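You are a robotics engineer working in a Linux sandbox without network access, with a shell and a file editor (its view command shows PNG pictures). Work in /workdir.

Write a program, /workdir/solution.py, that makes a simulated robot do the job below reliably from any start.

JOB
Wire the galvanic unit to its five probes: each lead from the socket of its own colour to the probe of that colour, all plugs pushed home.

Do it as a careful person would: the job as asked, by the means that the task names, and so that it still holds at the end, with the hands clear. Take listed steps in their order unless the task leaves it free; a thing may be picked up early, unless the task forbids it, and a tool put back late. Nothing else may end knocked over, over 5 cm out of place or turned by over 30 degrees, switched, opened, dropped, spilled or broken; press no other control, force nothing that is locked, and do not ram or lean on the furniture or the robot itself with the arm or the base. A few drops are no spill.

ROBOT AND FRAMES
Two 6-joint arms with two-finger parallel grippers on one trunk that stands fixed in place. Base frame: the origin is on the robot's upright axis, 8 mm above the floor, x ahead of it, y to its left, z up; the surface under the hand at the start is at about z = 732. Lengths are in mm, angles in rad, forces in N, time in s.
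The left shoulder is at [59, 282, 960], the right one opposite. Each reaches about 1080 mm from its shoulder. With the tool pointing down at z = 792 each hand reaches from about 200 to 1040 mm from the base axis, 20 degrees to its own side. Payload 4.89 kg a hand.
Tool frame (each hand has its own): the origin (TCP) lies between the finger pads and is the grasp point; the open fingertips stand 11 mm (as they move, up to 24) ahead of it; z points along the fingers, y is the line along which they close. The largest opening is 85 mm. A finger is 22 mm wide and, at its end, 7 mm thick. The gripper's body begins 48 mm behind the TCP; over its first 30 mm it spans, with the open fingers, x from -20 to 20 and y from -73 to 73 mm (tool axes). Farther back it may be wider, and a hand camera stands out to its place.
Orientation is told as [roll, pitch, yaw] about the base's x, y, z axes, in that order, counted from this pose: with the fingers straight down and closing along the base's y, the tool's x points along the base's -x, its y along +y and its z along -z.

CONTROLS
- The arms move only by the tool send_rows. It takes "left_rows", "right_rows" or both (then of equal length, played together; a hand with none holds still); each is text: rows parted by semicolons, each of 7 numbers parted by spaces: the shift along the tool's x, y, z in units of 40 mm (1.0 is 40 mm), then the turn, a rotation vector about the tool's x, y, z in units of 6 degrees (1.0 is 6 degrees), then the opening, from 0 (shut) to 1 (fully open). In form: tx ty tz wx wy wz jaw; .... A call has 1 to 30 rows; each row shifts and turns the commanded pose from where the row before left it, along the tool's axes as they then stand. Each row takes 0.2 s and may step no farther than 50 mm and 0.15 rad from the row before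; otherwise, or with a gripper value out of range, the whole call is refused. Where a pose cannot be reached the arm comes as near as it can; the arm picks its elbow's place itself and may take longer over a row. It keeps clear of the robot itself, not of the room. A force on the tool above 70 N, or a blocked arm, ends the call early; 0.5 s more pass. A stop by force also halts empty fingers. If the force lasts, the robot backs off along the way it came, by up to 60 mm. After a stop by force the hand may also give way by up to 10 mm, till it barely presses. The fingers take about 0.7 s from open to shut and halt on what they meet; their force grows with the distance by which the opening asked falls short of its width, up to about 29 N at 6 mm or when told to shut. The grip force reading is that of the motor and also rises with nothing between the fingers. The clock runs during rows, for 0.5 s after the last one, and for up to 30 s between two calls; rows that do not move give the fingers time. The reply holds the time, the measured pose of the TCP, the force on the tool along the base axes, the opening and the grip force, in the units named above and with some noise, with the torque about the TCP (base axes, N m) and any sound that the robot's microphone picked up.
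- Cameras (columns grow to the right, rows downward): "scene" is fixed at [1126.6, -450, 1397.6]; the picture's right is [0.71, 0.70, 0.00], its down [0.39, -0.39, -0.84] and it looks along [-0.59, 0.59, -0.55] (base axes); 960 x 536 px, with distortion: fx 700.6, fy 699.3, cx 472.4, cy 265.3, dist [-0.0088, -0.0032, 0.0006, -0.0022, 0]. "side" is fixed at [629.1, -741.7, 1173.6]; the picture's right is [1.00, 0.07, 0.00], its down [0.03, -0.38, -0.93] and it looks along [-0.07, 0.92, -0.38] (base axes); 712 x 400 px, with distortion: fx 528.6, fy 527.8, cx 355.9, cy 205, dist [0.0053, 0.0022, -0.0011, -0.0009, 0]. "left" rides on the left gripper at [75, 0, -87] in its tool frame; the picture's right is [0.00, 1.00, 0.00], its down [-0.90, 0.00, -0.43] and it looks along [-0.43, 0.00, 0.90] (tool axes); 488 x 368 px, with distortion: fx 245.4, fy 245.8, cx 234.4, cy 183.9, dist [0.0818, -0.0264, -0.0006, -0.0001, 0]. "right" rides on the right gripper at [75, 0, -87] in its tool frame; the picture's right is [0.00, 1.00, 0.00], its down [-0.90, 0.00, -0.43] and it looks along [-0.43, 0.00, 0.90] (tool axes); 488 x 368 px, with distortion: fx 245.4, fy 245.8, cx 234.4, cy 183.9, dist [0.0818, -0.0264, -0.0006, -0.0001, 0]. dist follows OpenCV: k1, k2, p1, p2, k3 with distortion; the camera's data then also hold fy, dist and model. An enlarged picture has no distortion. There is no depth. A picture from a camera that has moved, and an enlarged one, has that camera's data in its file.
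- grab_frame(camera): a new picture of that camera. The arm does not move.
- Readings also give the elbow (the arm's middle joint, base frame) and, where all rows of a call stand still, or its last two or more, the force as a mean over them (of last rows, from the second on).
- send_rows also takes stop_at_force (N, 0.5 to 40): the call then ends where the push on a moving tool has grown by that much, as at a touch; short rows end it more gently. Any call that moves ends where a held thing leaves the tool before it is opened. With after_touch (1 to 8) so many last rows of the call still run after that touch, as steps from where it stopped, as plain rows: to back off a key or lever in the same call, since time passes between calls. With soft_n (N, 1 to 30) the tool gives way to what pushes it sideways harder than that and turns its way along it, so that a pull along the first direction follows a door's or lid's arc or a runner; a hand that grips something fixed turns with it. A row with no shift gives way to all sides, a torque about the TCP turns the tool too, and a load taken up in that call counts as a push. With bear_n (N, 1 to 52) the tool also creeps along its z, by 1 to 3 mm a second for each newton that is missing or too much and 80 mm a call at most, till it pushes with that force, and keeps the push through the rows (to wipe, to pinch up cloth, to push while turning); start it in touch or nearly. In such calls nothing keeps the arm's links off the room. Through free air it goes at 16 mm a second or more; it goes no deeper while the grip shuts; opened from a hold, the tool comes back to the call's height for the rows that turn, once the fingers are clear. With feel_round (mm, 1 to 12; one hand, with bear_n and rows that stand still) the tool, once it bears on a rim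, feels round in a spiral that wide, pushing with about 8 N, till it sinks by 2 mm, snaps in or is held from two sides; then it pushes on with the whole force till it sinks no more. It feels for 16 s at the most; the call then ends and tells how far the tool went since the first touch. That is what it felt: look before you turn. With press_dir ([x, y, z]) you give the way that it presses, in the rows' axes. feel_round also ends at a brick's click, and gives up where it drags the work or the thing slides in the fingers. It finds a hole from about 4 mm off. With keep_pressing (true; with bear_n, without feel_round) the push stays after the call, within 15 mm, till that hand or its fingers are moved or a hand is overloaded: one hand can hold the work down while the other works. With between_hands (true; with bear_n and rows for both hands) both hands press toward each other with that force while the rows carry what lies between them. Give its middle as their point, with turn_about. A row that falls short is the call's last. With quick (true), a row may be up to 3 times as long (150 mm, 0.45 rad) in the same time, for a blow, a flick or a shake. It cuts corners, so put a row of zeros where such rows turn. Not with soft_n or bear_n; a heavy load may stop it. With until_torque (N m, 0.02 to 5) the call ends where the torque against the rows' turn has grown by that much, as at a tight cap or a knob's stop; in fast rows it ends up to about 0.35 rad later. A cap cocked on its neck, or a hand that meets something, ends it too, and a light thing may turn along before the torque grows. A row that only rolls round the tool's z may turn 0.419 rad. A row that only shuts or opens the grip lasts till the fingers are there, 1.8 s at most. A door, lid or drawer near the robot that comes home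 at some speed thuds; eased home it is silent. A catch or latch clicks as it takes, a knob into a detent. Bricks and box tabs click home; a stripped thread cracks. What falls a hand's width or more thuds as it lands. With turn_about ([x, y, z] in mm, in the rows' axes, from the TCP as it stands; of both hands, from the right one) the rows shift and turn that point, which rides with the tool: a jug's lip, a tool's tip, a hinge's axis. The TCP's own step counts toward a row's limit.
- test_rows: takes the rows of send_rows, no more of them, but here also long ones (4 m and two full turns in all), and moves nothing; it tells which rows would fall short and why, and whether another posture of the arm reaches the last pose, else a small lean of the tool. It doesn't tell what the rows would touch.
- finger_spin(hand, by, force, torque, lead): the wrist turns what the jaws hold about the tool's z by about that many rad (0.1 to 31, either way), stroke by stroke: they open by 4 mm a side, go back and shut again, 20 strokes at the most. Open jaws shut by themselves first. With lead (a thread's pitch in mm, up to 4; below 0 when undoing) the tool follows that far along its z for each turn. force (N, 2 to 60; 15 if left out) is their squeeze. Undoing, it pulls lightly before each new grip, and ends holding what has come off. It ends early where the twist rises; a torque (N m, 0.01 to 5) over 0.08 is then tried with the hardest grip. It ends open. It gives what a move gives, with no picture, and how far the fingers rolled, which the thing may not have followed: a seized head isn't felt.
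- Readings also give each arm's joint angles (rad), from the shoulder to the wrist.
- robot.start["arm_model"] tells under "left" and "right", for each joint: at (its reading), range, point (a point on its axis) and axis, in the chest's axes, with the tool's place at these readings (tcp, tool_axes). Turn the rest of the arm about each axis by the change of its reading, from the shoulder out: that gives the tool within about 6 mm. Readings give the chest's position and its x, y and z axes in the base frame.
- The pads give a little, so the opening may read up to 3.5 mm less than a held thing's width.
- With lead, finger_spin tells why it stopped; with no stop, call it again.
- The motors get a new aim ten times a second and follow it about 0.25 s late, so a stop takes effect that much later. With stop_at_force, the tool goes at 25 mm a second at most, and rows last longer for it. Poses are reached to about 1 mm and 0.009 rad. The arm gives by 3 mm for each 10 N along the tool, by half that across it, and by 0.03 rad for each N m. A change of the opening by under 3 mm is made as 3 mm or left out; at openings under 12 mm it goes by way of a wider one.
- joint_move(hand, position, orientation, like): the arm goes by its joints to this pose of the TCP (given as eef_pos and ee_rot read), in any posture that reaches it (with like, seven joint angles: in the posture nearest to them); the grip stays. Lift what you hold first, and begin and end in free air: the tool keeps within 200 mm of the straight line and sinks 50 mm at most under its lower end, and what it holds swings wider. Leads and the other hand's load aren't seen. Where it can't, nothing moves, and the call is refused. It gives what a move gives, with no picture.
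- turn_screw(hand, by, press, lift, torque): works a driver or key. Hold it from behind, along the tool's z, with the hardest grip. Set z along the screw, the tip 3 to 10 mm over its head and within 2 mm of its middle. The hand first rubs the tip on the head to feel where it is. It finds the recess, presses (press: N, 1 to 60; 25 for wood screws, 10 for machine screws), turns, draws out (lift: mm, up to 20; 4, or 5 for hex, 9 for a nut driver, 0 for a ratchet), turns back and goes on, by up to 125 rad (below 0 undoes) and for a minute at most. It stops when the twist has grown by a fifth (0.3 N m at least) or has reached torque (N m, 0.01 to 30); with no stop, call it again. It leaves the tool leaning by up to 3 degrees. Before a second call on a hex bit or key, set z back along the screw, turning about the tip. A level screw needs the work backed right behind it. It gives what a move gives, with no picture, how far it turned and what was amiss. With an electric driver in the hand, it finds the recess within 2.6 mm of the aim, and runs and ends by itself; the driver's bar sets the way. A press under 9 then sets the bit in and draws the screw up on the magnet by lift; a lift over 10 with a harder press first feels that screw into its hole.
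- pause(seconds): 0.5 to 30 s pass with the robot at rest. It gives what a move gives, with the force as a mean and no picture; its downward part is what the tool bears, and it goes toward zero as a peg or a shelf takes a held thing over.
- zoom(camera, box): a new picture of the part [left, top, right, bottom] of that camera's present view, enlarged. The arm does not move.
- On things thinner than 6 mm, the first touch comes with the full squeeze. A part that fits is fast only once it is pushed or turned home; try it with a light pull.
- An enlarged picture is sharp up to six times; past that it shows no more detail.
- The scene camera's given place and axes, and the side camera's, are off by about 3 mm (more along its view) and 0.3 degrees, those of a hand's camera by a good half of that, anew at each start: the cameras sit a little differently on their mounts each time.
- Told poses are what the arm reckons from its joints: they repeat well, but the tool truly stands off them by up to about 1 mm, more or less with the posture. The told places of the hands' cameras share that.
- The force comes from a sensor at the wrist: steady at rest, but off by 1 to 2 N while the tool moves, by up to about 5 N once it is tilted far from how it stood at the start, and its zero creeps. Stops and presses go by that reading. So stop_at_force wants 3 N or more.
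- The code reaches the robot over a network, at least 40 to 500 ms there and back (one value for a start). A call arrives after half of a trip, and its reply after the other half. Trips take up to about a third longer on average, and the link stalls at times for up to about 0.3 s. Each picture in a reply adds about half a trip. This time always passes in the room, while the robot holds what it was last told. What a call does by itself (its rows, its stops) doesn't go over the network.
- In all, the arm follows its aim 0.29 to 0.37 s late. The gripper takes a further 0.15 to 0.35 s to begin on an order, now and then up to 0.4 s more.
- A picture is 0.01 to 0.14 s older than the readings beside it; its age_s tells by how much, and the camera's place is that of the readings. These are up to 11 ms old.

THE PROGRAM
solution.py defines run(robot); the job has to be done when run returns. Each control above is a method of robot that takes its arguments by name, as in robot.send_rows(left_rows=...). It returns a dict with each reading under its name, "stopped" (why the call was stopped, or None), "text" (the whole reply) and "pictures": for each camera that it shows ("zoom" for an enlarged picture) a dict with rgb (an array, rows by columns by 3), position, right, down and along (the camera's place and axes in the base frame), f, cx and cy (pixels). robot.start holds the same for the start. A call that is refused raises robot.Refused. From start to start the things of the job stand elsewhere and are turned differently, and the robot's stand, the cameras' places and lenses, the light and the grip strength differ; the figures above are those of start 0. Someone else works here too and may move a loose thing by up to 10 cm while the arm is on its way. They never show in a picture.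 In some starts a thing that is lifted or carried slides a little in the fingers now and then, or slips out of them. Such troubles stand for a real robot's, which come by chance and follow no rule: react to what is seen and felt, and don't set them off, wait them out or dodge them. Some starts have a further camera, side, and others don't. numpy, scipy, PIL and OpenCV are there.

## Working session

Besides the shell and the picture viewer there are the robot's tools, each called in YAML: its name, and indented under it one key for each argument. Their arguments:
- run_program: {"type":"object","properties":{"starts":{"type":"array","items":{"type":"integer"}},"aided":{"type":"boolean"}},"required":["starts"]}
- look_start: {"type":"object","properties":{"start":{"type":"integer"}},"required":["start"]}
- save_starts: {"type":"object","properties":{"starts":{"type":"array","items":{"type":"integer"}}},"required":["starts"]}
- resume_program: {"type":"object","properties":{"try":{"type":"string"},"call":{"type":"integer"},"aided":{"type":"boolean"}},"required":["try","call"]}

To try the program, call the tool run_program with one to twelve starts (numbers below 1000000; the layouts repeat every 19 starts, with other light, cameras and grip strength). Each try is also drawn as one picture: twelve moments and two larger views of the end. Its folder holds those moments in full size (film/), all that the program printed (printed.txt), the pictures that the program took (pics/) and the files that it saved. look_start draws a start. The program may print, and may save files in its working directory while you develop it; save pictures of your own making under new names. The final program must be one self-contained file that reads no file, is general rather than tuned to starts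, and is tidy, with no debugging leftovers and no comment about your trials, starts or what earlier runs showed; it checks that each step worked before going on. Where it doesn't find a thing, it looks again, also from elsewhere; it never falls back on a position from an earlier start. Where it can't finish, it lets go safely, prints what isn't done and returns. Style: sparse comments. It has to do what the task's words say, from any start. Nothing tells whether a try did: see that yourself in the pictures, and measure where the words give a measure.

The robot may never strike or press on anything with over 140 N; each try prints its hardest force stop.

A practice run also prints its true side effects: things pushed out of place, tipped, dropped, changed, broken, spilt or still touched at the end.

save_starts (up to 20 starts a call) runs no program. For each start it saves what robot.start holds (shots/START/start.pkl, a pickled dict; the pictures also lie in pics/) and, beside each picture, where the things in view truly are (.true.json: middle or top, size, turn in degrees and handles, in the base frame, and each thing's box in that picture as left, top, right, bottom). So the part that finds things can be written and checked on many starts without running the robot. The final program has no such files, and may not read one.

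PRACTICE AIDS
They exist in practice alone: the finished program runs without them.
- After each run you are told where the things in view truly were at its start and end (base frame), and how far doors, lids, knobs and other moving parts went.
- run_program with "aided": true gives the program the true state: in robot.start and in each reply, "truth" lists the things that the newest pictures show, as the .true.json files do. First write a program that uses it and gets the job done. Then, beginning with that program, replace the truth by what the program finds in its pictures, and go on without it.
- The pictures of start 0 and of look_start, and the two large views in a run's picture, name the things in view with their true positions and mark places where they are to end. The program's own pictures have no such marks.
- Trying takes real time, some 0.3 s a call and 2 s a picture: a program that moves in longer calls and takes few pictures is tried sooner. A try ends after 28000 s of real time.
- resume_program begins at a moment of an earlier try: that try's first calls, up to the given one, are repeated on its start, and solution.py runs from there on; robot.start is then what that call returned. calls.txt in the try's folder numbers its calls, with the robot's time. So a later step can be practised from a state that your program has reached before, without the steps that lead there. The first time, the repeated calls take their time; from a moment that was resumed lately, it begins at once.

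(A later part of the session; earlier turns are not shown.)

View /tmp/m0.png

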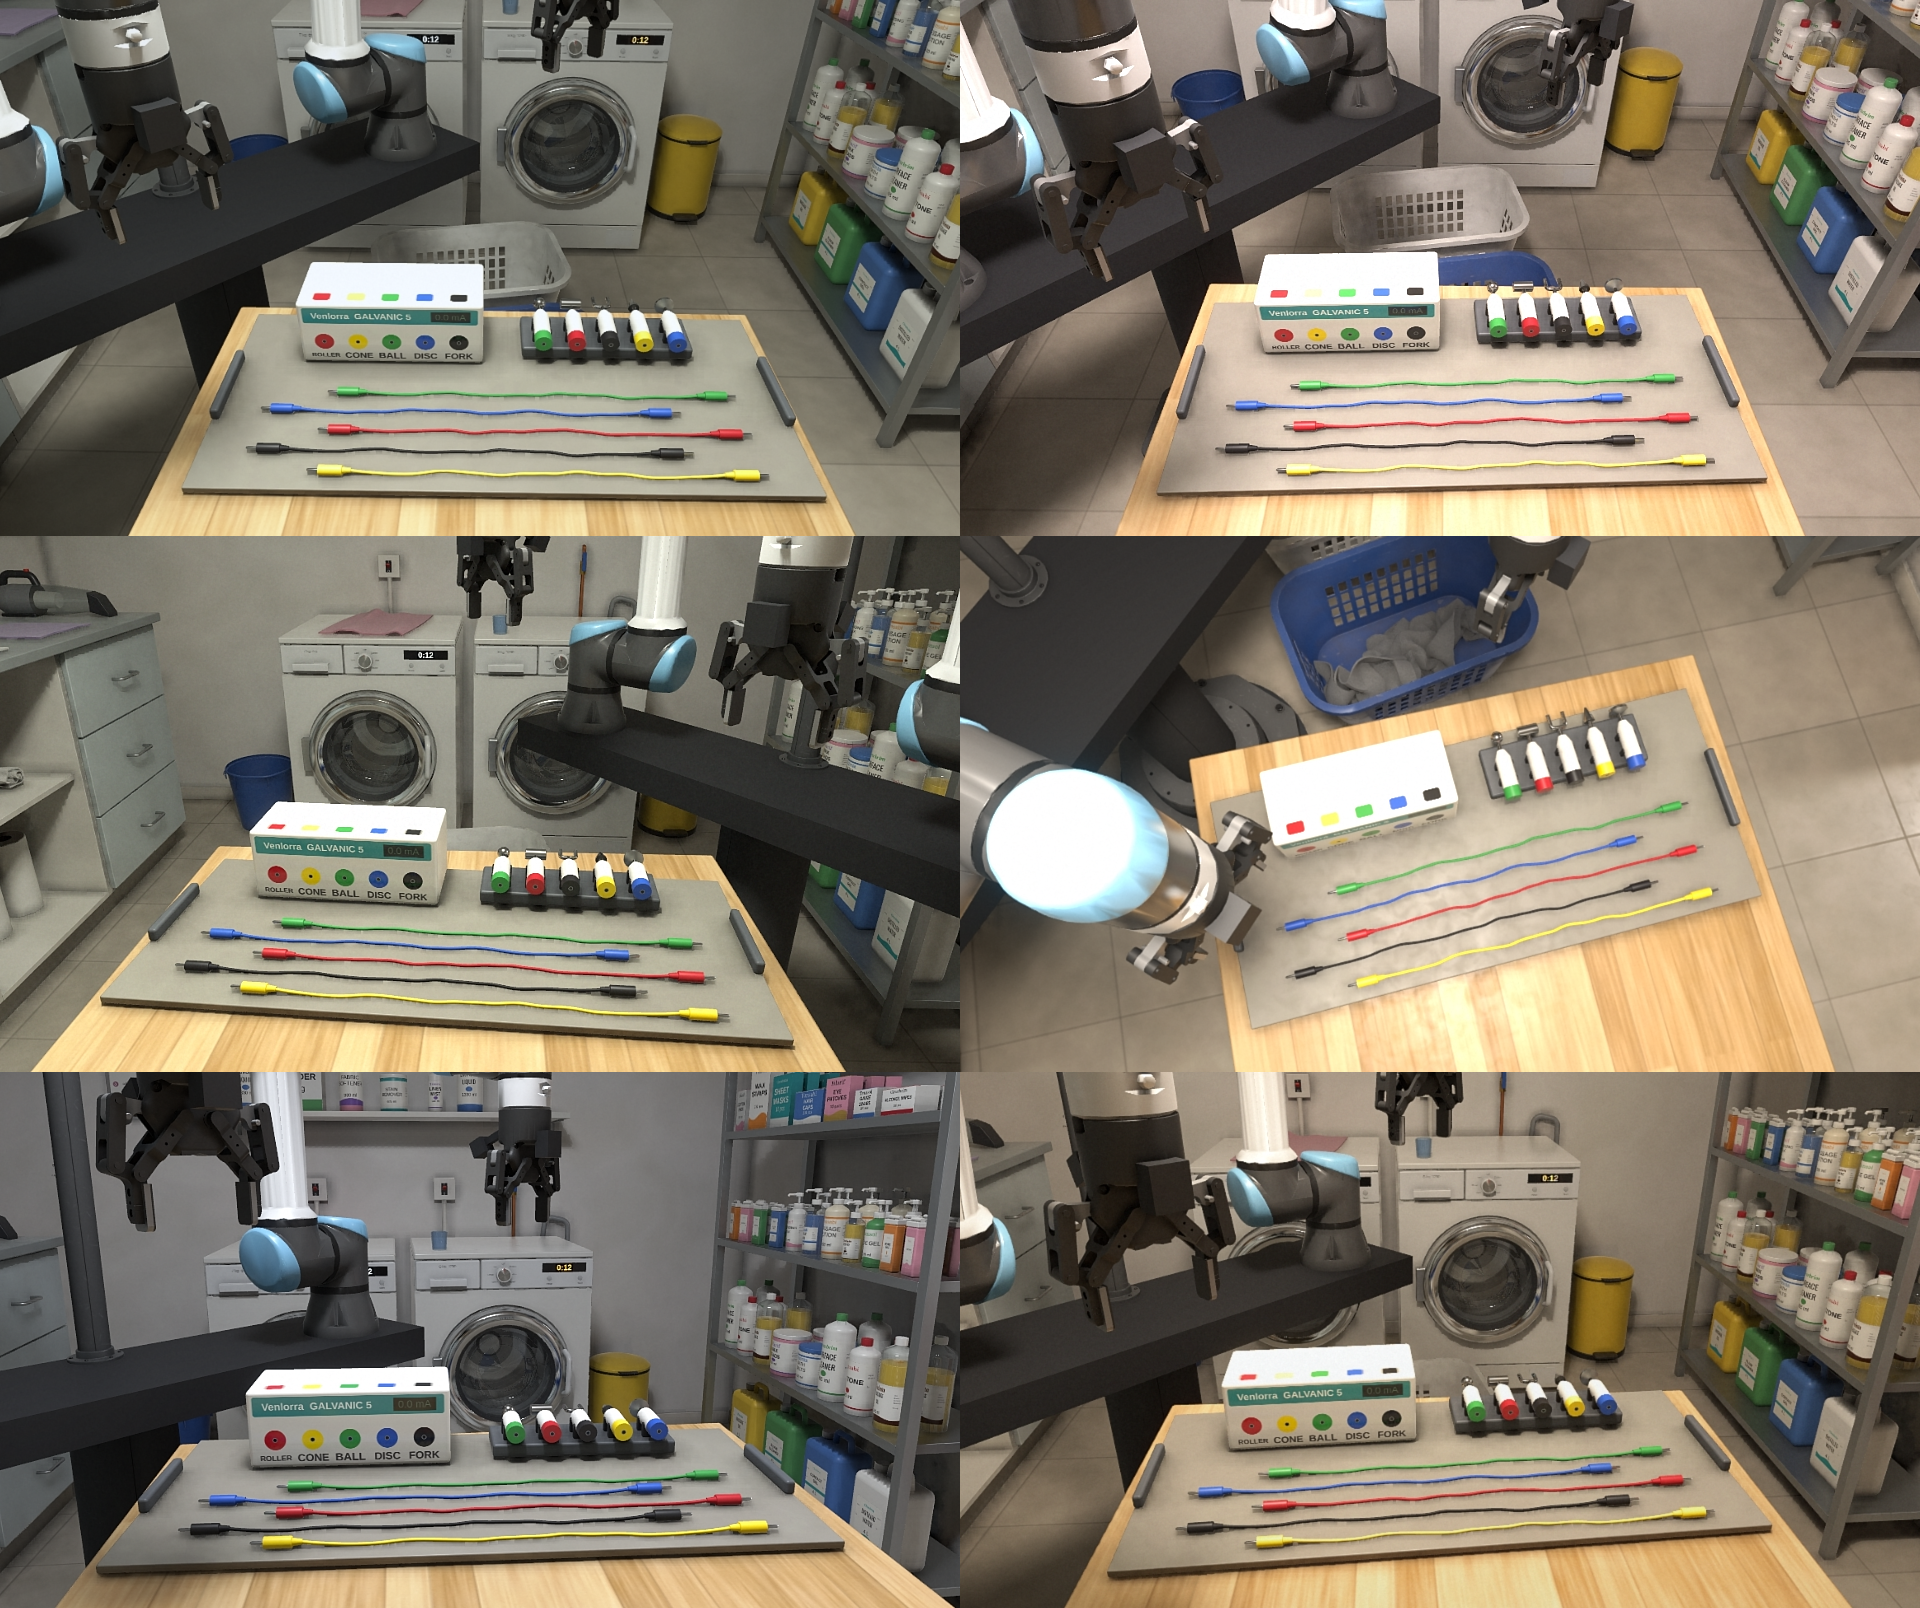

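View /tmp/m1.png

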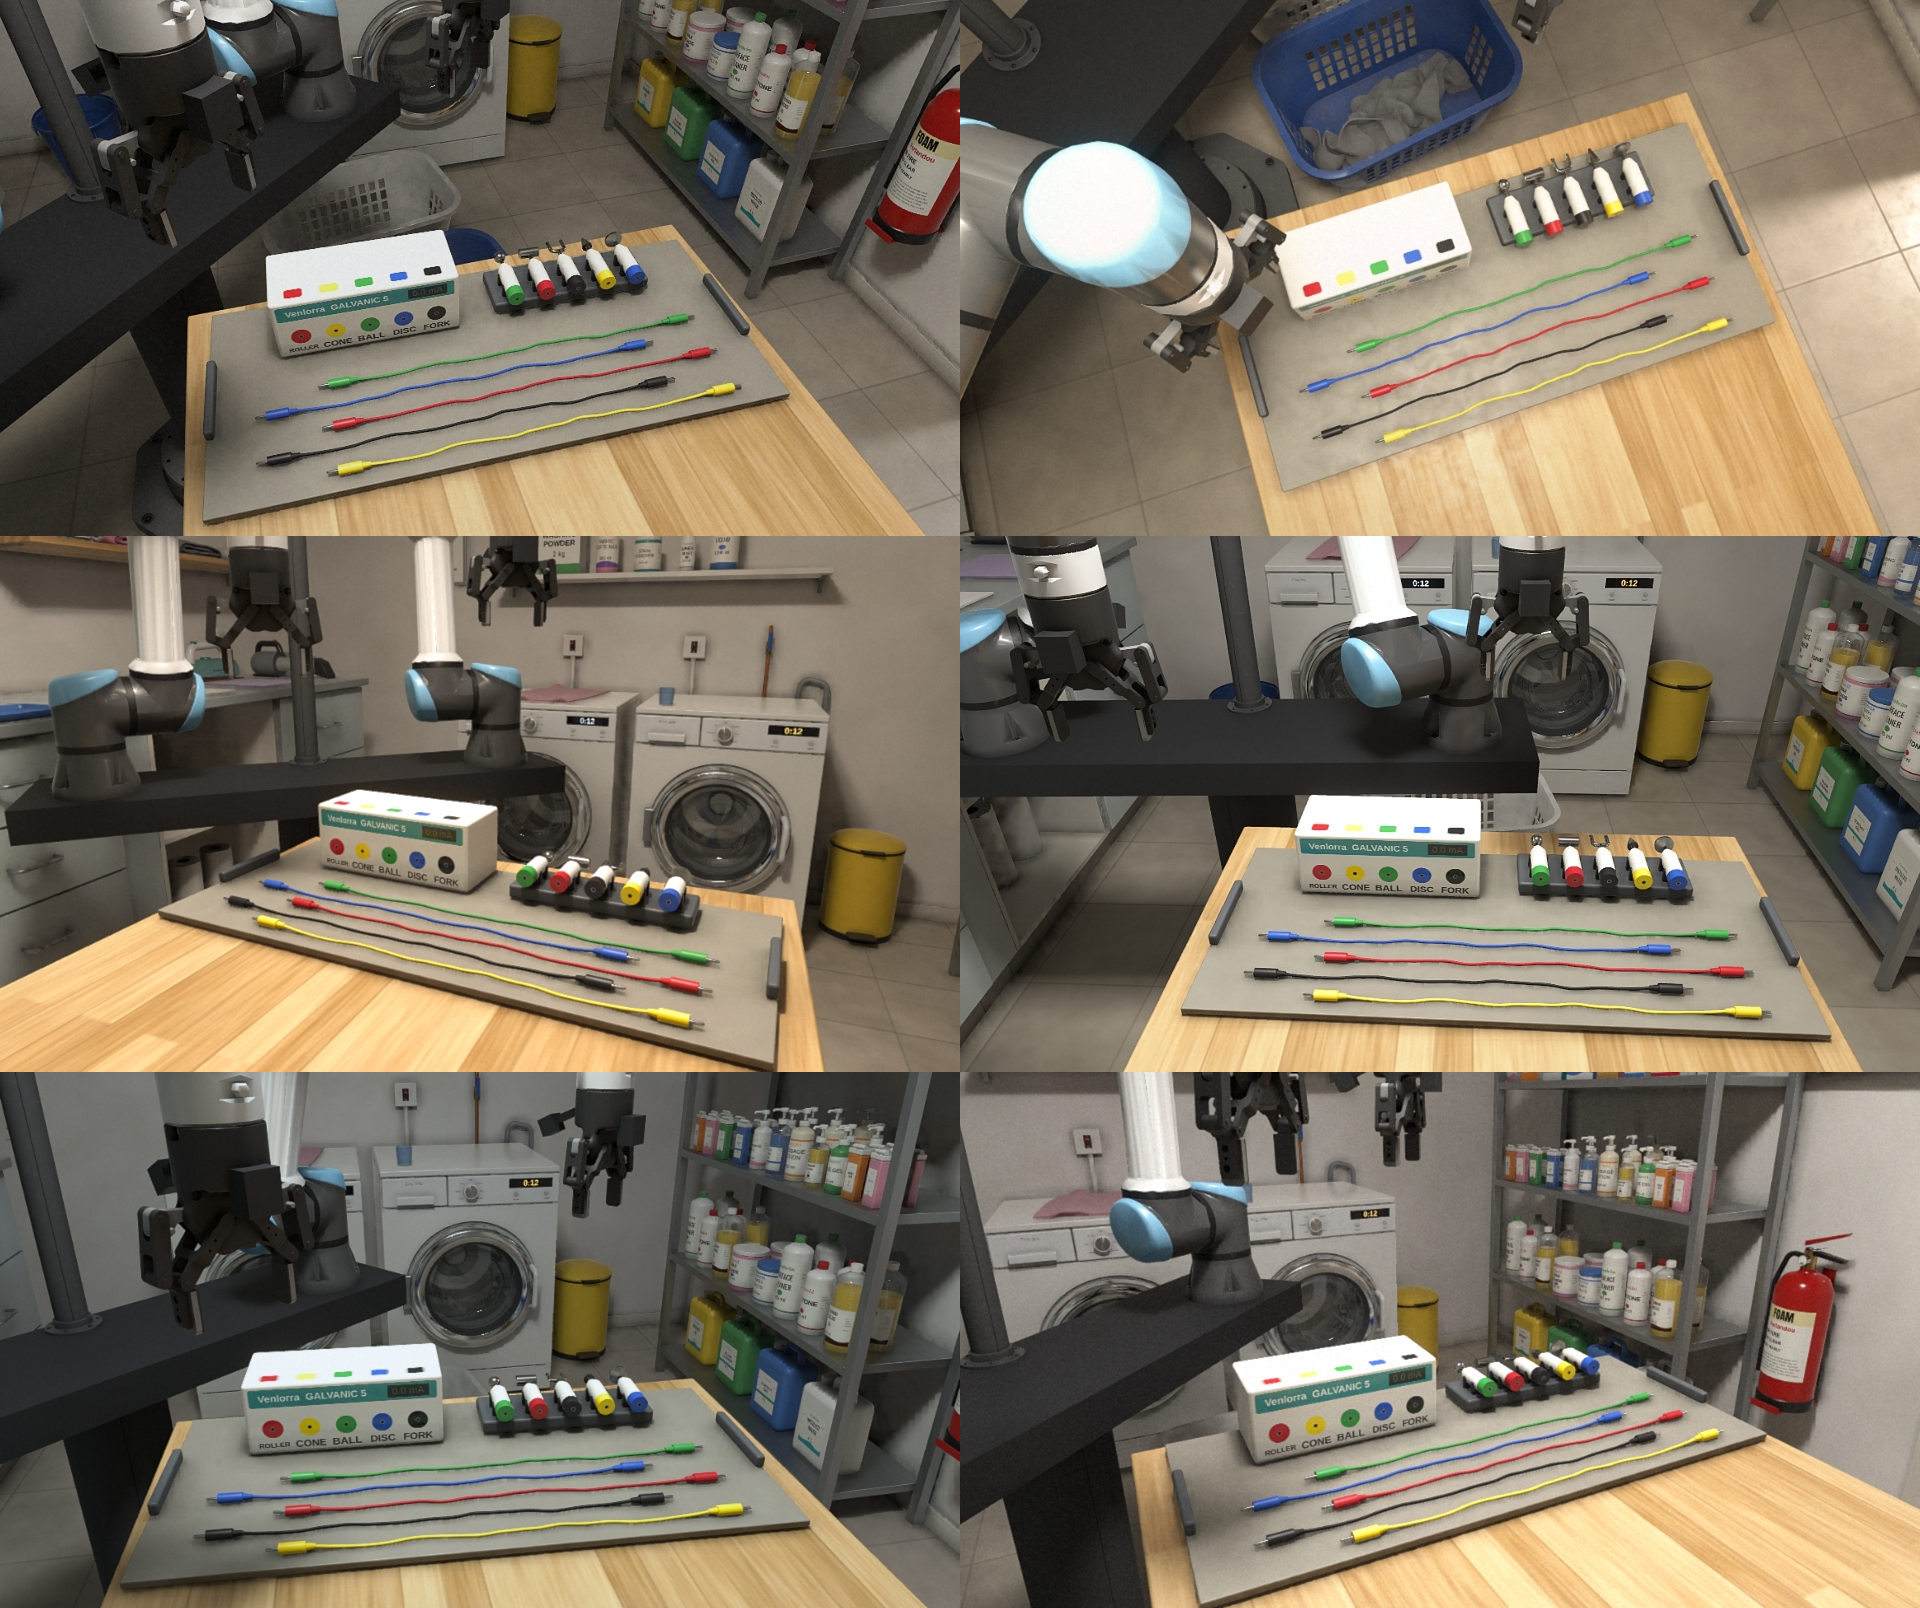

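View /tmp/m2.png

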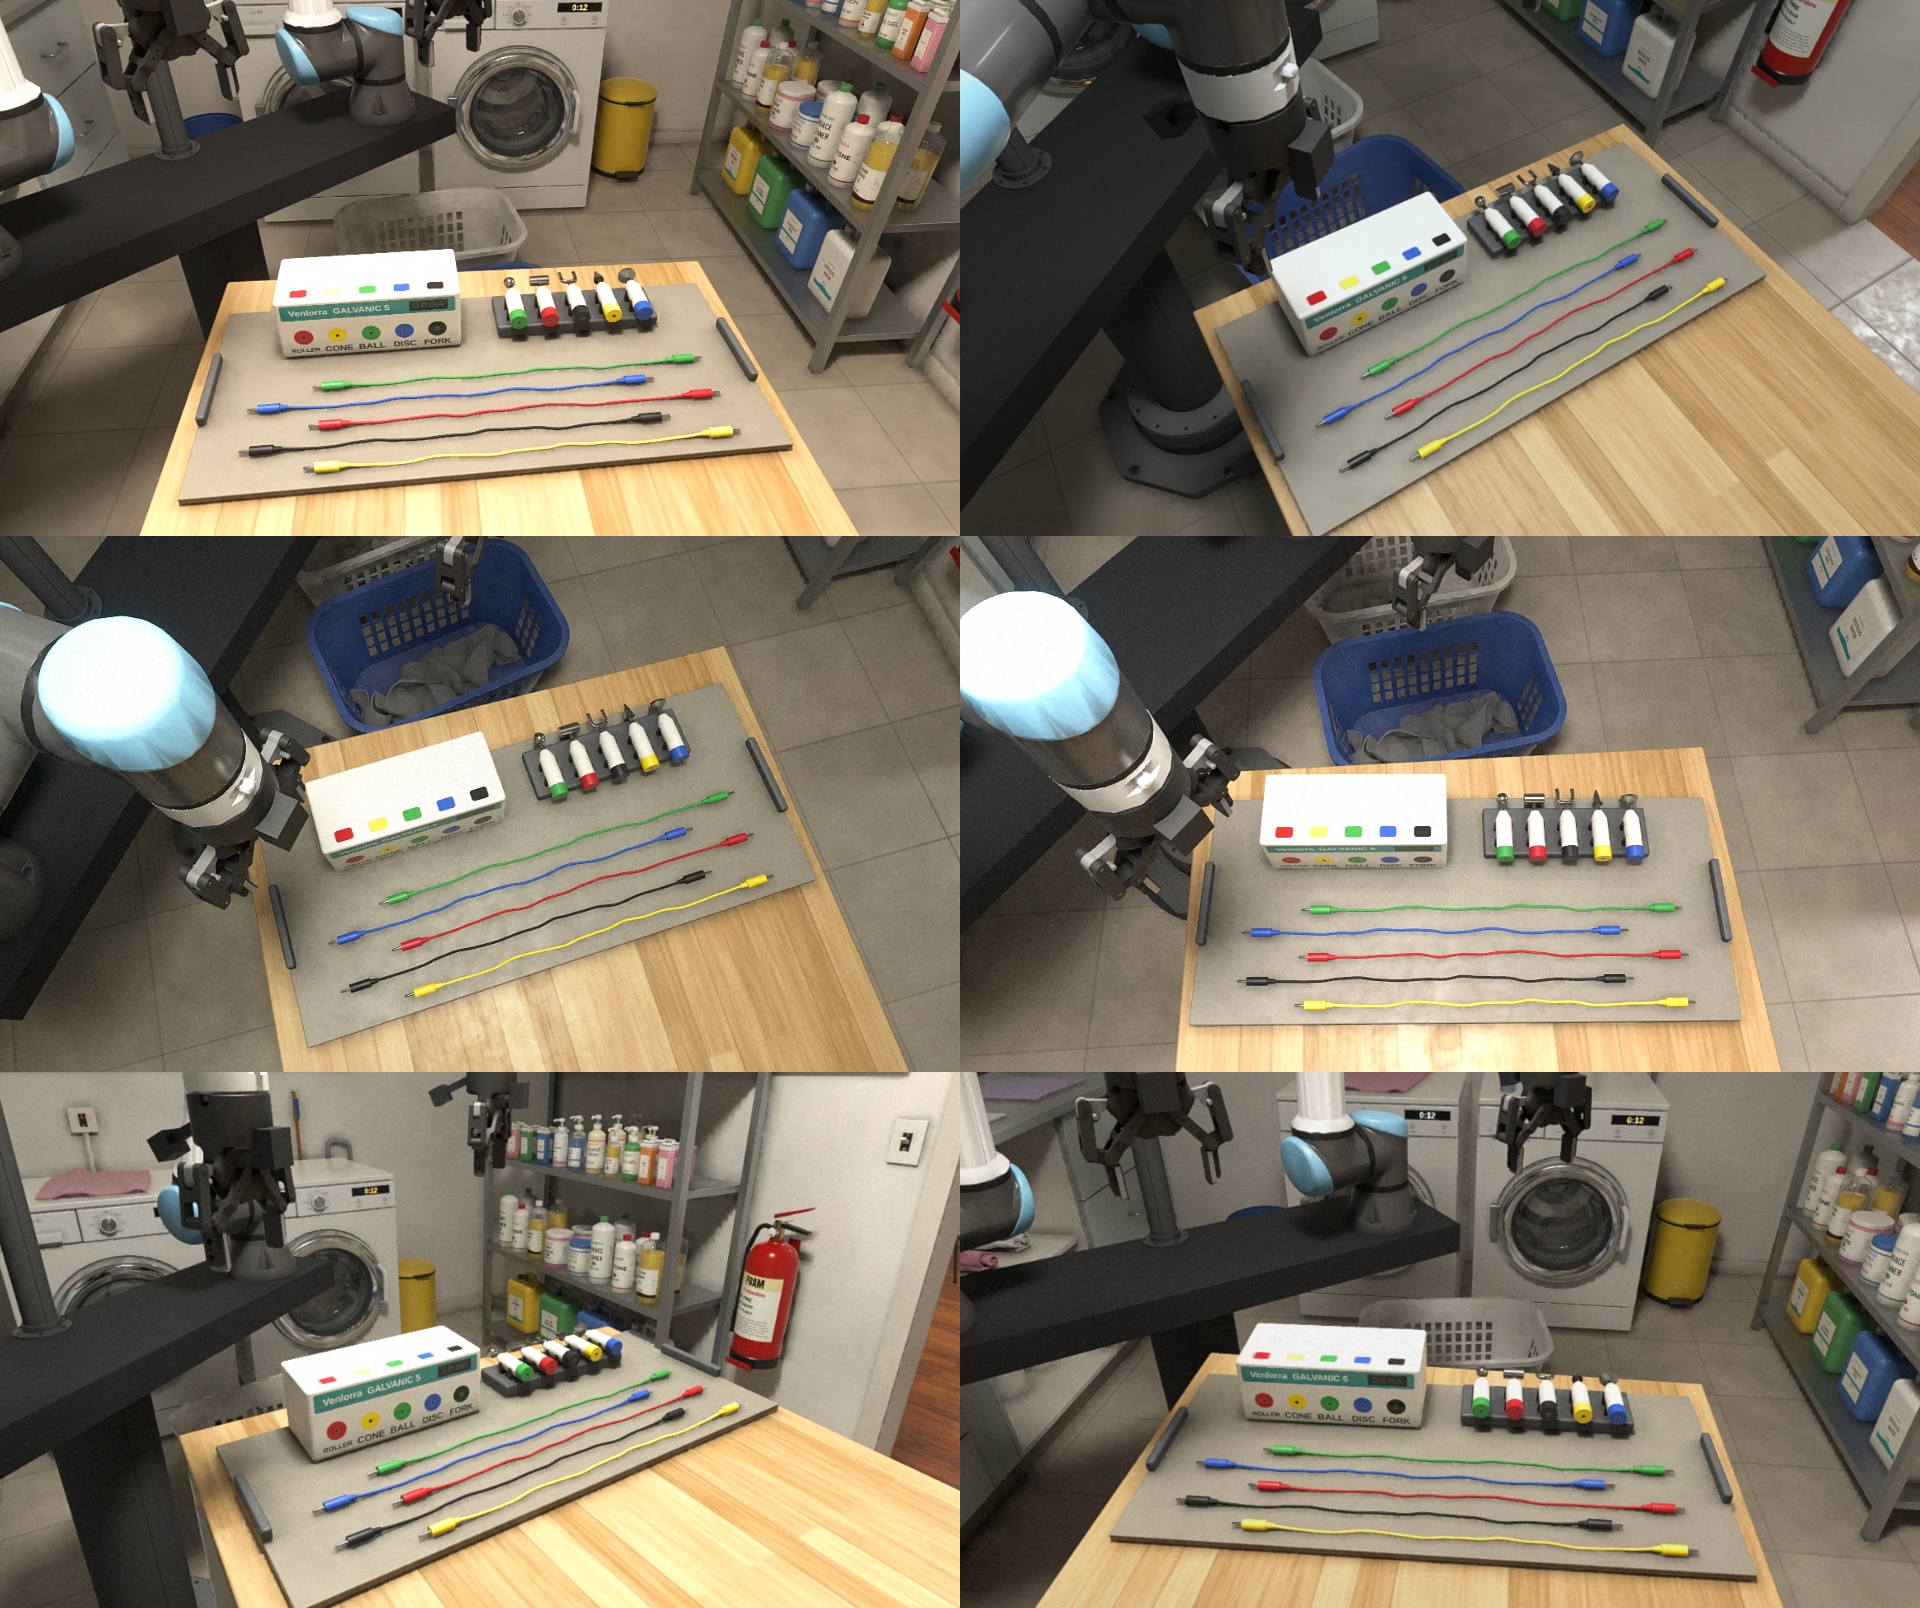

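```bash
cd /workdir; python3 -c "
import pickle,json,numpy as np
for s in range(20):
    d=pickle.load(open(f'shots/{s}/start.pkl','rb'))
    t=json.load(open(f'shots/{s}/pics/000_scene.true.json'))['things']
    h=[x for x in t if 'holder' in x['name']][0]
    a=np.radians(h['yaw']); R=np.array([[np.cos(a),np.sin(a)],[-np.sin(a),np.cos(a)]])
    print(s,h['centre'],h['yaw'],h['size'],h['foot_top_z'],list(d['pictures']),d['left_eef_pos'],d['right_eef_pos'],d['left_ee_rot'],d['pictures']['scene']['position'],d['pictures']['scene']['f'],d['pictures']['left']['f'],d['pictures']['left']['rgb'].shape,d['pictures']['scene']['rgb'].shape, d['pictures']['scene'].get('model'), d['pictures']['left'].get('model'))
    print('    ',[(x['name'][:3],)+tuple(int(v) for v in R@(np.array(x['centre'][:2])-h['centre'][:2])) for x in t if 'plug' in x['name']], set(x['name'] for x in t if 'plug' not in x['name'] and 'lead' not in x['name']))
"
```

```text
0 [708.0, 251.0, 770.0] 44.0 [240.0, 108.0, 54.0] [743.0, 797.0] ['scene', 'right', 'left', 'side'] [590.2, 283.1, 1132.1] [507.6, -237.2, 1071.2] [0.0, 0.0, 0.0] [1126.6 -450.  1397.6] 700.6 245.4 (368, 488, 3) (536, 960, 3) radial radial
     [('yel', -354, -246), ('yel', 133, -247), ('bla', -434, -214), ('bla', 53, -215), ('red', -353, -182), ('red', 133, -182), ('blu', -434, -147), ('blu', 53, -147), ('gre', -354, -115), ('gre', 133, -116)] {'probe holder'}
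1 [723.0, 213.0, 774.0] 46.0 [240.0, 108.0, 54.0] [747.0, 801.0] ['scene', 'right', 'left', 'side'] [650.3, 294.9, 1077.3] [596.4, -274.1, 1111.4] [0.0, 0.0, 0.0] [1101.3 -442.7 1487.6] 696.3 245.4 (368, 488, 3) (536, 960, 3) radial radial
     [('yel', -355, -244), ('yel', 132, -247), ('bla', -435, -211), ('bla', 52, -215), ('red', -355, -180), ('red', 132, -183), ('blu', -435, -145), ('blu', 52, -148), ('gre', -354, -113), ('gre', 133, -116)] {'probe holder'}
2 [561.0, 26.0, 774.0] 138.0 [240.0, 108.0, 54.0] [747.0, 801.0] ['scene', 'right', 'left', 'side'] [535.4, 268.1, 1046.6] [525.7, -194.1, 1101.4] [0.0, -0.002, 0.0] [1169.6  618.8 1238.7] 691.5 245.4 (368, 488, 3) (536, 960, 3) radial radial
     [('yel', -353, -247), ('yel', 134, -246), ('bla', -433, -215), ('bla', 54, -214), ('red', -353, -182), ('red', 134, -181), ('blu', -434, -148), ('blu', 53, -147), ('gre', -353, -116), ('gre', 134, -116)] {'probe holder'}
3 [746.0, 199.0, 772.0] 45.0 [240.0, 108.0, 54.0] [745.0, 799.0] ['scene', 'right', 'left', 'side'] [624.5, 198.0, 1092.7] [558.9, -222.8, 1127.0] [0.0, -0.001, 0.0] [ 751.4 -191.9 1776.5] 725.8 245.4 (368, 488, 3) (536, 960, 3) radial radial
     [('yel', -352, -249), ('yel', 135, -246), ('bla', -432, -217), ('bla', 55, -214), ('red', -353, -185), ('red', 134, -182), ('blu', -433, -150), ('blu', 54, -147), ('gre', -354, -118), ('gre', 133, -115)] {'probe holder'}
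4 [706.0, 309.0, 778.0] 45.0 [240.0, 108.0, 54.0] [751.0, 805.0] ['scene', 'right', 'left', 'side'] [555.5, 375.5, 1049.9] [629.7, -166.8, 1081.3] [0.0, 0.0, 0.0] [1211.6 -470.5 1117.7] 725.8 245.4 (368, 488, 3) (536, 960, 3) radial radial
     [('yel', -353, -247), ('yel', 135, -246), ('bla', -434, -214), ('bla', 54, -214), ('red', -353, -182), ('red', 134, -182), ('blu', -433, -147), ('blu', 54, -147), ('gre', -353, -115), ('gre', 134, -115)] {'probe holder'}Traceback (most recent call last):
  File "<string>", line 6, in <module>
    h=[x for x in t if 'holder' in x['name']][0]
      ~~~~~~~~~~~~~~~~~~~~~~~~~~~~~~~~~~~~~~~^^^
IndexError: list index out of range
```

```bash
cd /workdir; cat > /tmp/l.py <<'E'
import pickle,json,numpy as np,glob
for s in range(20):
    d=pickle.load(open(f'shots/{s}/start.pkl','rb'))
    t=json.load(open(f'shots/{s}/pics/000_scene.true.json'))['things']
    al=sum([json.load(open(f))['things'] for f in glob.glob(f'shots/{s}/pics/*.true.json')],[])
    hs=[x for x in al if 'plug' not in x['name'] and 'lead' not in x['name']]
    pl=[x for x in t if x['name']=='red plug']
    v=np.array(pl[1]['centre'])-pl[0]['centre']
    print(s,list(d['pictures'])[3:],d['pictures']['scene']['position'],d['pictures']['scene']['f'],d['pictures']['left']['f'],d['pictures']['left']['rgb'].shape,d['pictures']['scene']['rgb'].shape, d['pictures']['scene'].get('model'), d['pictures']['left'].get('model'), pl[0]['centre'],pl[1]['centre'],round(np.degrees(np.arctan2(v[1],v[0])),1))
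    print('    ',{(h['name'],tuple(h['centre']),h.get('yaw'),tuple(h.get('size',[]))) for h in hs})
E
python3 /tmp/l.py
```

```text
0 ['side'] [1126.6 -450.  1397.6] 700.6 245.4 (368, 488, 3) (536, 960, 3) radial radial [580.0, -126.0, 749.0] [931.0, 212.0, 749.0] 43.9
     {('probe holder', (708.0, 251.0, 770.0), 44.0, (240.0, 108.0, 54.0))}
1 ['side'] [1101.3 -442.7 1487.6] 696.3 245.4 (368, 488, 3) (536, 960, 3) radial radial [606.0, -168.0, 753.0] [947.0, 181.0, 753.0] 45.7
     {('probe holder', (723.0, 213.0, 774.0), 46.0, (240.0, 108.0, 54.0))}
2 ['side'] [1169.6  618.8 1238.7] 691.5 245.4 (368, 488, 3) (536, 960, 3) radial radial [946.0, -75.0, 753.0] [583.0, 251.0, 753.0] 138.1
     {('probe holder', (561.0, 26.0, 774.0), 138.0, (240.0, 108.0, 54.0))}
3 ['side'] [ 751.4 -191.9 1776.5] 725.8 245.4 (368, 488, 3) (536, 960, 3) radial radial [627.0, -182.0, 751.0] [970.0, 165.0, 751.0] 45.3
     {('probe holder', (746.0, 199.0, 772.0), 45.0, (240.0, 108.0, 54.0))}
4 ['side'] [1211.6 -470.5 1117.7] 725.8 245.4 (368, 488, 3) (536, 960, 3) radial radial [585.0, -70.0, 757.0] [930.0, 275.0, 757.0] 45.0
     {('probe holder', (706.0, 309.0, 778.0), 45.0, (240.0, 108.0, 54.0))}
5 ['side'] [1217.3 -551.3 1283.5] 725.8 245.4 (368, 488, 3) (536, 960, 3) radial radial [610.0, -159.0, 755.0] [938.0, 203.0, 755.0] 47.8
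     {('galvanic unit', (512.0, 3.0, 801.0), 48.0, (250.0, 105.0, 103.0))}
6 ['side'] [ 939.1 -542.2 1479.3] 691.9 245.4 (368, 488, 3) (536, 960, 3) radial radial [552.0, -168.0, 762.0] [910.0, 163.0, 762.0] 42.8
     {('galvanic unit', (468.0, 2.0, 808.0), 43.0, (250.0, 105.0, 103.0))}
7 ['side'] [ 769.3 -128.1 1782.4] 725.8 245.4 (368, 488, 3) (536, 960, 3) radial radial [667.0, -116.0, 760.0] [964.0, 270.0, 760.0] 52.4
     {('galvanic unit', (556.0, 37.0, 806.0), 52.0, (250.0, 105.0, 103.0))}
8 ['side'] [1493.8 -209.1 1104.9] 667.5 245.4 (368, 488, 3) (536, 960, 3) radial radial [657.0, -116.0, 757.0] [1015.0, 216.0, 757.0] 42.8
     {('galvanic unit', (573.0, 54.0, 802.0), 43.0, (250.0, 105.0, 103.0))}
9 ['side'] [1265.3  373.2 1382.5] 725.8 245.4 (368, 488, 3) (536, 960, 3) radial radial [595.0, 245.0, 754.0] [626.0, 732.0, 754.0] 86.4
     {('galvanic unit', (417.0, 310.0, 800.0), 86.0, (250.0, 105.0, 103.0))}
10 ['side'] [1147.8 -451.8 1255.6] 712.4 245.4 (368, 488, 3) (536, 960, 3) radial radial [576.0, -58.0, 760.0] [913.0, 296.0, 760.0] 46.4
     {('probe holder', (688.0, 325.0, 781.0), 46.0, (240.0, 108.0, 54.0))}
11 ['side'] [ 841.7 -737.2 1180.2] 668.7 245.4 (368, 488, 3) (536, 960, 3) radial radial [568.0, -154.0, 756.0] [930.0, 173.0, 756.0] 42.1
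     {('galvanic unit', (486.0, 17.0, 801.0), 42.0, (250.0, 105.0, 103.0))}
12 ['side'] [1206.2 -488.8 1427.3] 674.7 245.4 (368, 488, 3) (536, 960, 3) radial radial [692.0, -203.0, 764.0] [1006.0, 171.0, 764.0] 50.0
     {('galvanic unit', (588.0, -45.0, 809.0), 50.0, (250.0, 105.0, 103.0))}
13 ['side'] [ 789.2 -495.5 1583.5] 688.4 245.4 (368, 488, 3) (536, 960, 3) radial radial [621.0, -158.0, 764.0] [927.0, 222.0, 764.0] 51.2
     {('probe holder', (701.0, 233.0, 785.0), 51.0, (240.0, 108.0, 54.0))}
14 ['side'] [ 745.3 -340.1 1760.1] 725.8 245.4 (368, 488, 3) (536, 960, 3) radial radial [606.0, -249.0, 762.0] [970.0, 75.0, 762.0] 41.7
     {('galvanic unit', (525.0, -78.0, 808.0), 42.0, (250.0, 105.0, 103.0))}
15 ['side'] [ 845.6 -245.9 1751.5] 725.8 245.4 (368, 488, 3) (536, 960, 3) radial radial [593.0, -167.0, 758.0] [981.0, 128.0, 758.0] 37.2
     {('galvanic unit', (526.0, 10.0, 803.0), 37.0, (250.0, 105.0, 103.0))}
16 ['side'] [ 949.  -722.6 1220.9] 634.7 245.4 (368, 488, 3) (536, 960, 3) radial radial [690.0, -180.0, 766.0] [995.0, 201.0, 766.0] 51.3
     {('galvanic unit', (582.0, -24.0, 811.0), 51.0, (250.0, 105.0, 103.0))}
17 ['side'] [1309.8 -231.4 1382.9] 696.6 245.4 (368, 488, 3) (536, 960, 3) radial radial [657.0, -68.0, 762.0] [948.0, 324.0, 762.0] 53.4
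     {('probe holder', (721.0, 325.0, 783.0), 53.0, (240.0, 108.0, 54.0))}
18 ['side'] [1434.4 -116.3 1222.9] 631.9 245.4 (368, 488, 3) (536, 960, 3) radial radial [623.0, -91.0, 757.0] [946.0, 275.0, 757.0] 48.6
     {('galvanic unit', (523.0, 70.0, 802.0), 49.0, (250.0, 105.0, 103.0))}
19 ['side'] [1021.9 -653.1 1142.8] 706.9 245.4 (368, 488, 3) (536, 960, 3) radial radial [580.0, -126.0, 764.0] [931.0, 212.0, 764.0] 43.9
     {('galvanic unit', (493.0, 42.0, 809.0), 44.0, (250.0, 105.0, 103.0))}
```

```bash
cd /workdir; python3 -c "
from PIL import Image
W=Image.new('RGB',(488*4,368*4))
for i,s in enumerate([0,2,3,4,8,9,11,18]):
    W.paste(Image.open(f'shots/{s}/pics/000_right.png'),((i%2)*976,(i//2)*368))
    W.paste(Image.open(f'shots/{s}/pics/000_left.png'),((i%2)*976+488,(i//2)*368))
W.save(f'/tmp/m.png')
"
```

```text
(no output)
```

View /tmp/m.png

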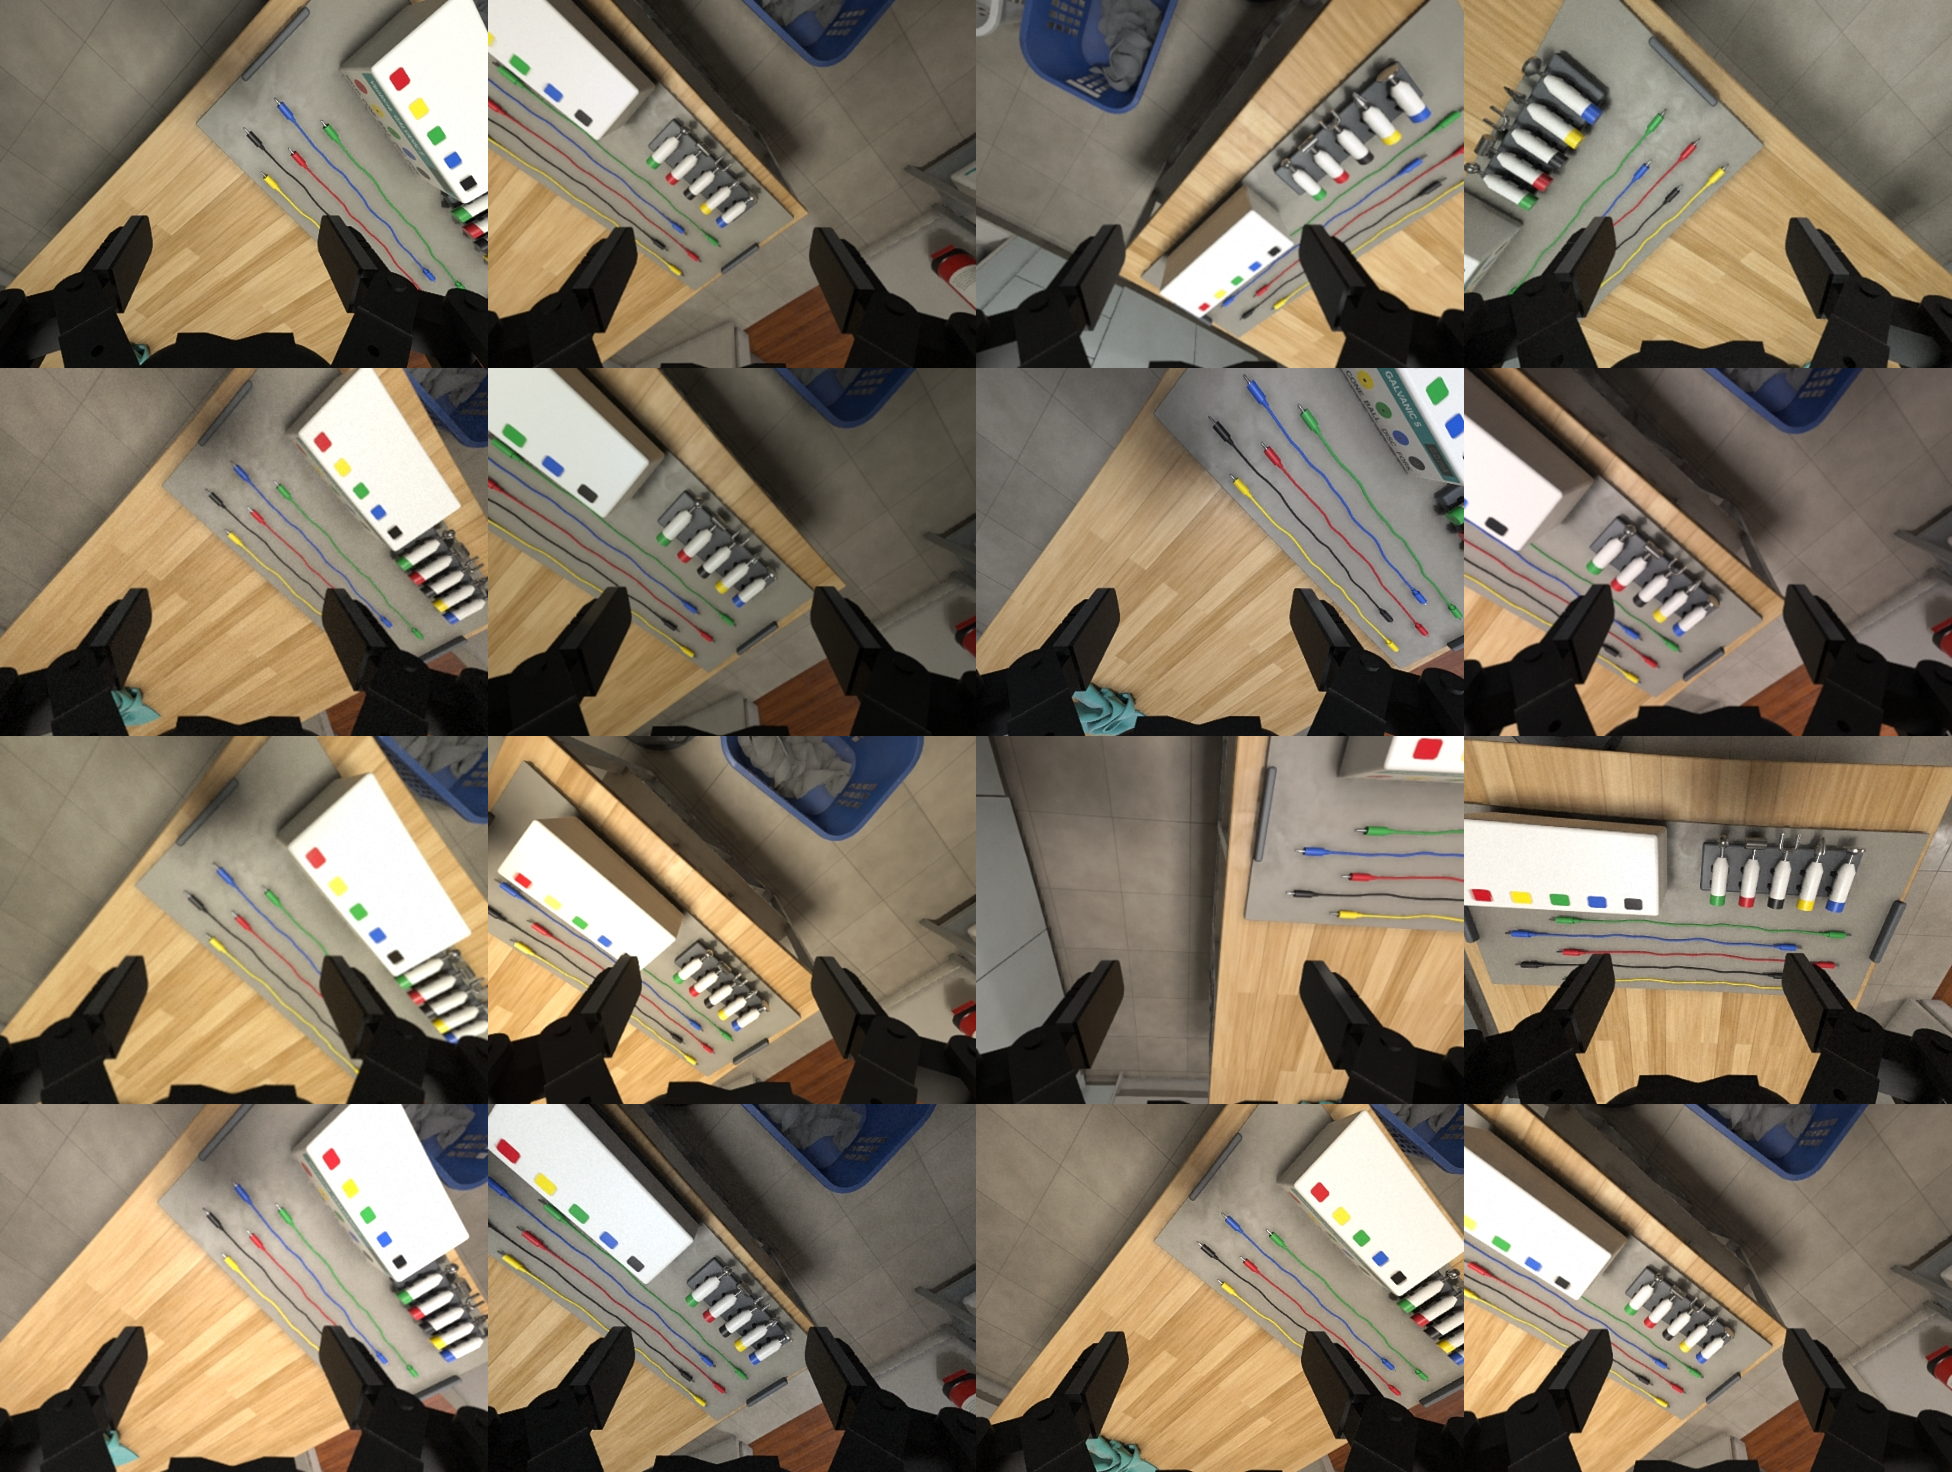

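```bash
mkdir -p /workdir/dev; cd /workdir; cat > dev/base0.py <<'E'
import numpy as np, cv2, pickle, time
from scipy.spatial.transform import Rotation as Rot
R0=np.diag([-1.,1,-1]); Z=np.array([0,0,1.])
def unit(v): v=np.asarray(v,float); return v/np.linalg.norm(v)
def pose(r,h): return np.array(r[h+'_eef_pos'],float), Rot.from_euler('xyz',r[h+'_ee_rot']).as_matrix()@R0
def frame(d,tilt):
    d=unit(d); t=np.radians(tilt)
    z=d*np.sin(t)-Z*np.cos(t); x=d*np.cos(t)+Z*np.sin(t)
    return np.column_stack([x,np.cross(z,x),z])
class B:
    def __init__(s,robot):
        s.robot=robot; s.r=robot.start; s.jaw={h:s.r[h+'_opening']/85 if s.r[h+'_gripper_force']<10 else 0 for h in('left','right')}; s.n=0
    def pose(s,h): return pose(s.r,h)
    def move(s,h,p=None,R=None,jaw=None,step=40,rstep=0.13,hold=0,v=True,**kw):
        p0,Ra=s.pose(h)
        p=p0 if p is None else np.array(p,float); R=Ra if R is None else R
        if jaw is not None: s.jaw[h]=jaw/85
        w=Rot.from_matrix(Ra.T@R).as_rotvec()
        n=int(max(1,np.ceil(np.linalg.norm(p-p0)/step),np.ceil(np.linalg.norm(w)/rstep)))
        rows=[]
        for i in range(n):
            Ri=Ra@Rot.from_rotvec(w*i/n).as_matrix()
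            rows.append([*(Ri.T@(p-p0)/n/40),*(w/n/np.radians(6)),min(1,s.jaw[h])])
        rows+=[[0]*6+[min(1,s.jaw[h])]]*hold
        for i in range(0,len(rows),30):
            t=time.time()
            s.r=s.robot.send_rows(**{h+'_rows':'; '.join(' '.join('%.5f'%x for x in r) for r in rows[i:i+30])},**kw)
            if s.r['stopped']: break
        q,Q=s.pose(h)
        if v: print(h,'t',s.r['clock'],'err',(q-p).round(2),np.degrees(Rot.from_matrix(Q@R.T).as_rotvec()).round(2),'F',s.r[h+'_ft_force'],'open',s.r[h+'_opening'],s.r[h+'_gripper_force'],s.r['stopped'],'real %.1f'%(time.time()-t))
        return s.r
    def keep(s,r,name):
        pickle.dump({k:v for k,v in r.items()},open(name+'.pkl','wb'))
    def grab(s,c,name):
        r=s.robot.grab_frame(camera=c); s.keep(r,name); return r['pictures'][c]
    def zoom(s,c,box,name):
        r=s.robot.zoom(camera=c,box=[int(b) for b in box]); s.keep(r,name); return r
def proj(c,P):
    d=np.asarray(P,float)-c['position']; z=d@c['along']
    return np.stack([c['cx']+c['f']*(d@c['right'])/z,c['cy']+c['f']*(d@c['down'])/z],-1)
E
cat dev/base0.py - > solution.py <<'E'
def run(robot):
    b=B(robot)
    print([ (t['name'],t['centre']) for t in robot.start['truth']] if isinstance(robot.start.get('truth'),list) else robot.start.get('truth'))
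    r=b.zoom('scene',[290,250,500,380],'a'); print(r['text']); print({k:(v if k!='rgb' else v.shape) for k,v in r['pictures']['zoom'].items()}); print(r.keys())
    b.zoom('scene',[510,280,710,380],'b')
    b.zoom('side',[370,160,500,250],'c')
    b.zoom('side',[200,0,330,140],'d')
    a=np.radians(44); u=np.array([np.cos(a),np.sin(a),0]); v=np.cross(Z,u); O=np.array([708,251,743.])
    P=np.array([533,-78,749.])
    r=b.move('right',P+Z*50,frame(-u,35),jaw=30); print(r['text']); print(r.keys(), list(r['pictures']))
    c=b.grab('right','e'); x,y=proj(c,P); r=b.zoom('right',[x-60,y-55,x+60,y+55],'f'); print({k:(v if k!='rgb' else v.shape) for k,v in r['pictures']['zoom'].items()})
    b.move('right',O-300*u-150*v+Z*60,frame(v,45))
    c=b.grab('right','g'); x,y=proj(c,O-300*u-53*v+38*Z); b.zoom('right',[x-80,y-60,x+80,y+60],'h')
    b.move('left',O-130*v+Z*60,frame(v,45))
    c=b.grab('left','i'); x,y=proj(c,O-53*v+38*Z); b.zoom('left',[x-80,y-60,x+80,y+60],'j')
    b.grab('scene','k'); b.grab('side','l')
    print(robot.test_rows(left_rows='0 0 -15 0 0 0 1')['text'])
    print(robot.pause(seconds=0.5)['text'])
E
```

```text
(no output)
```

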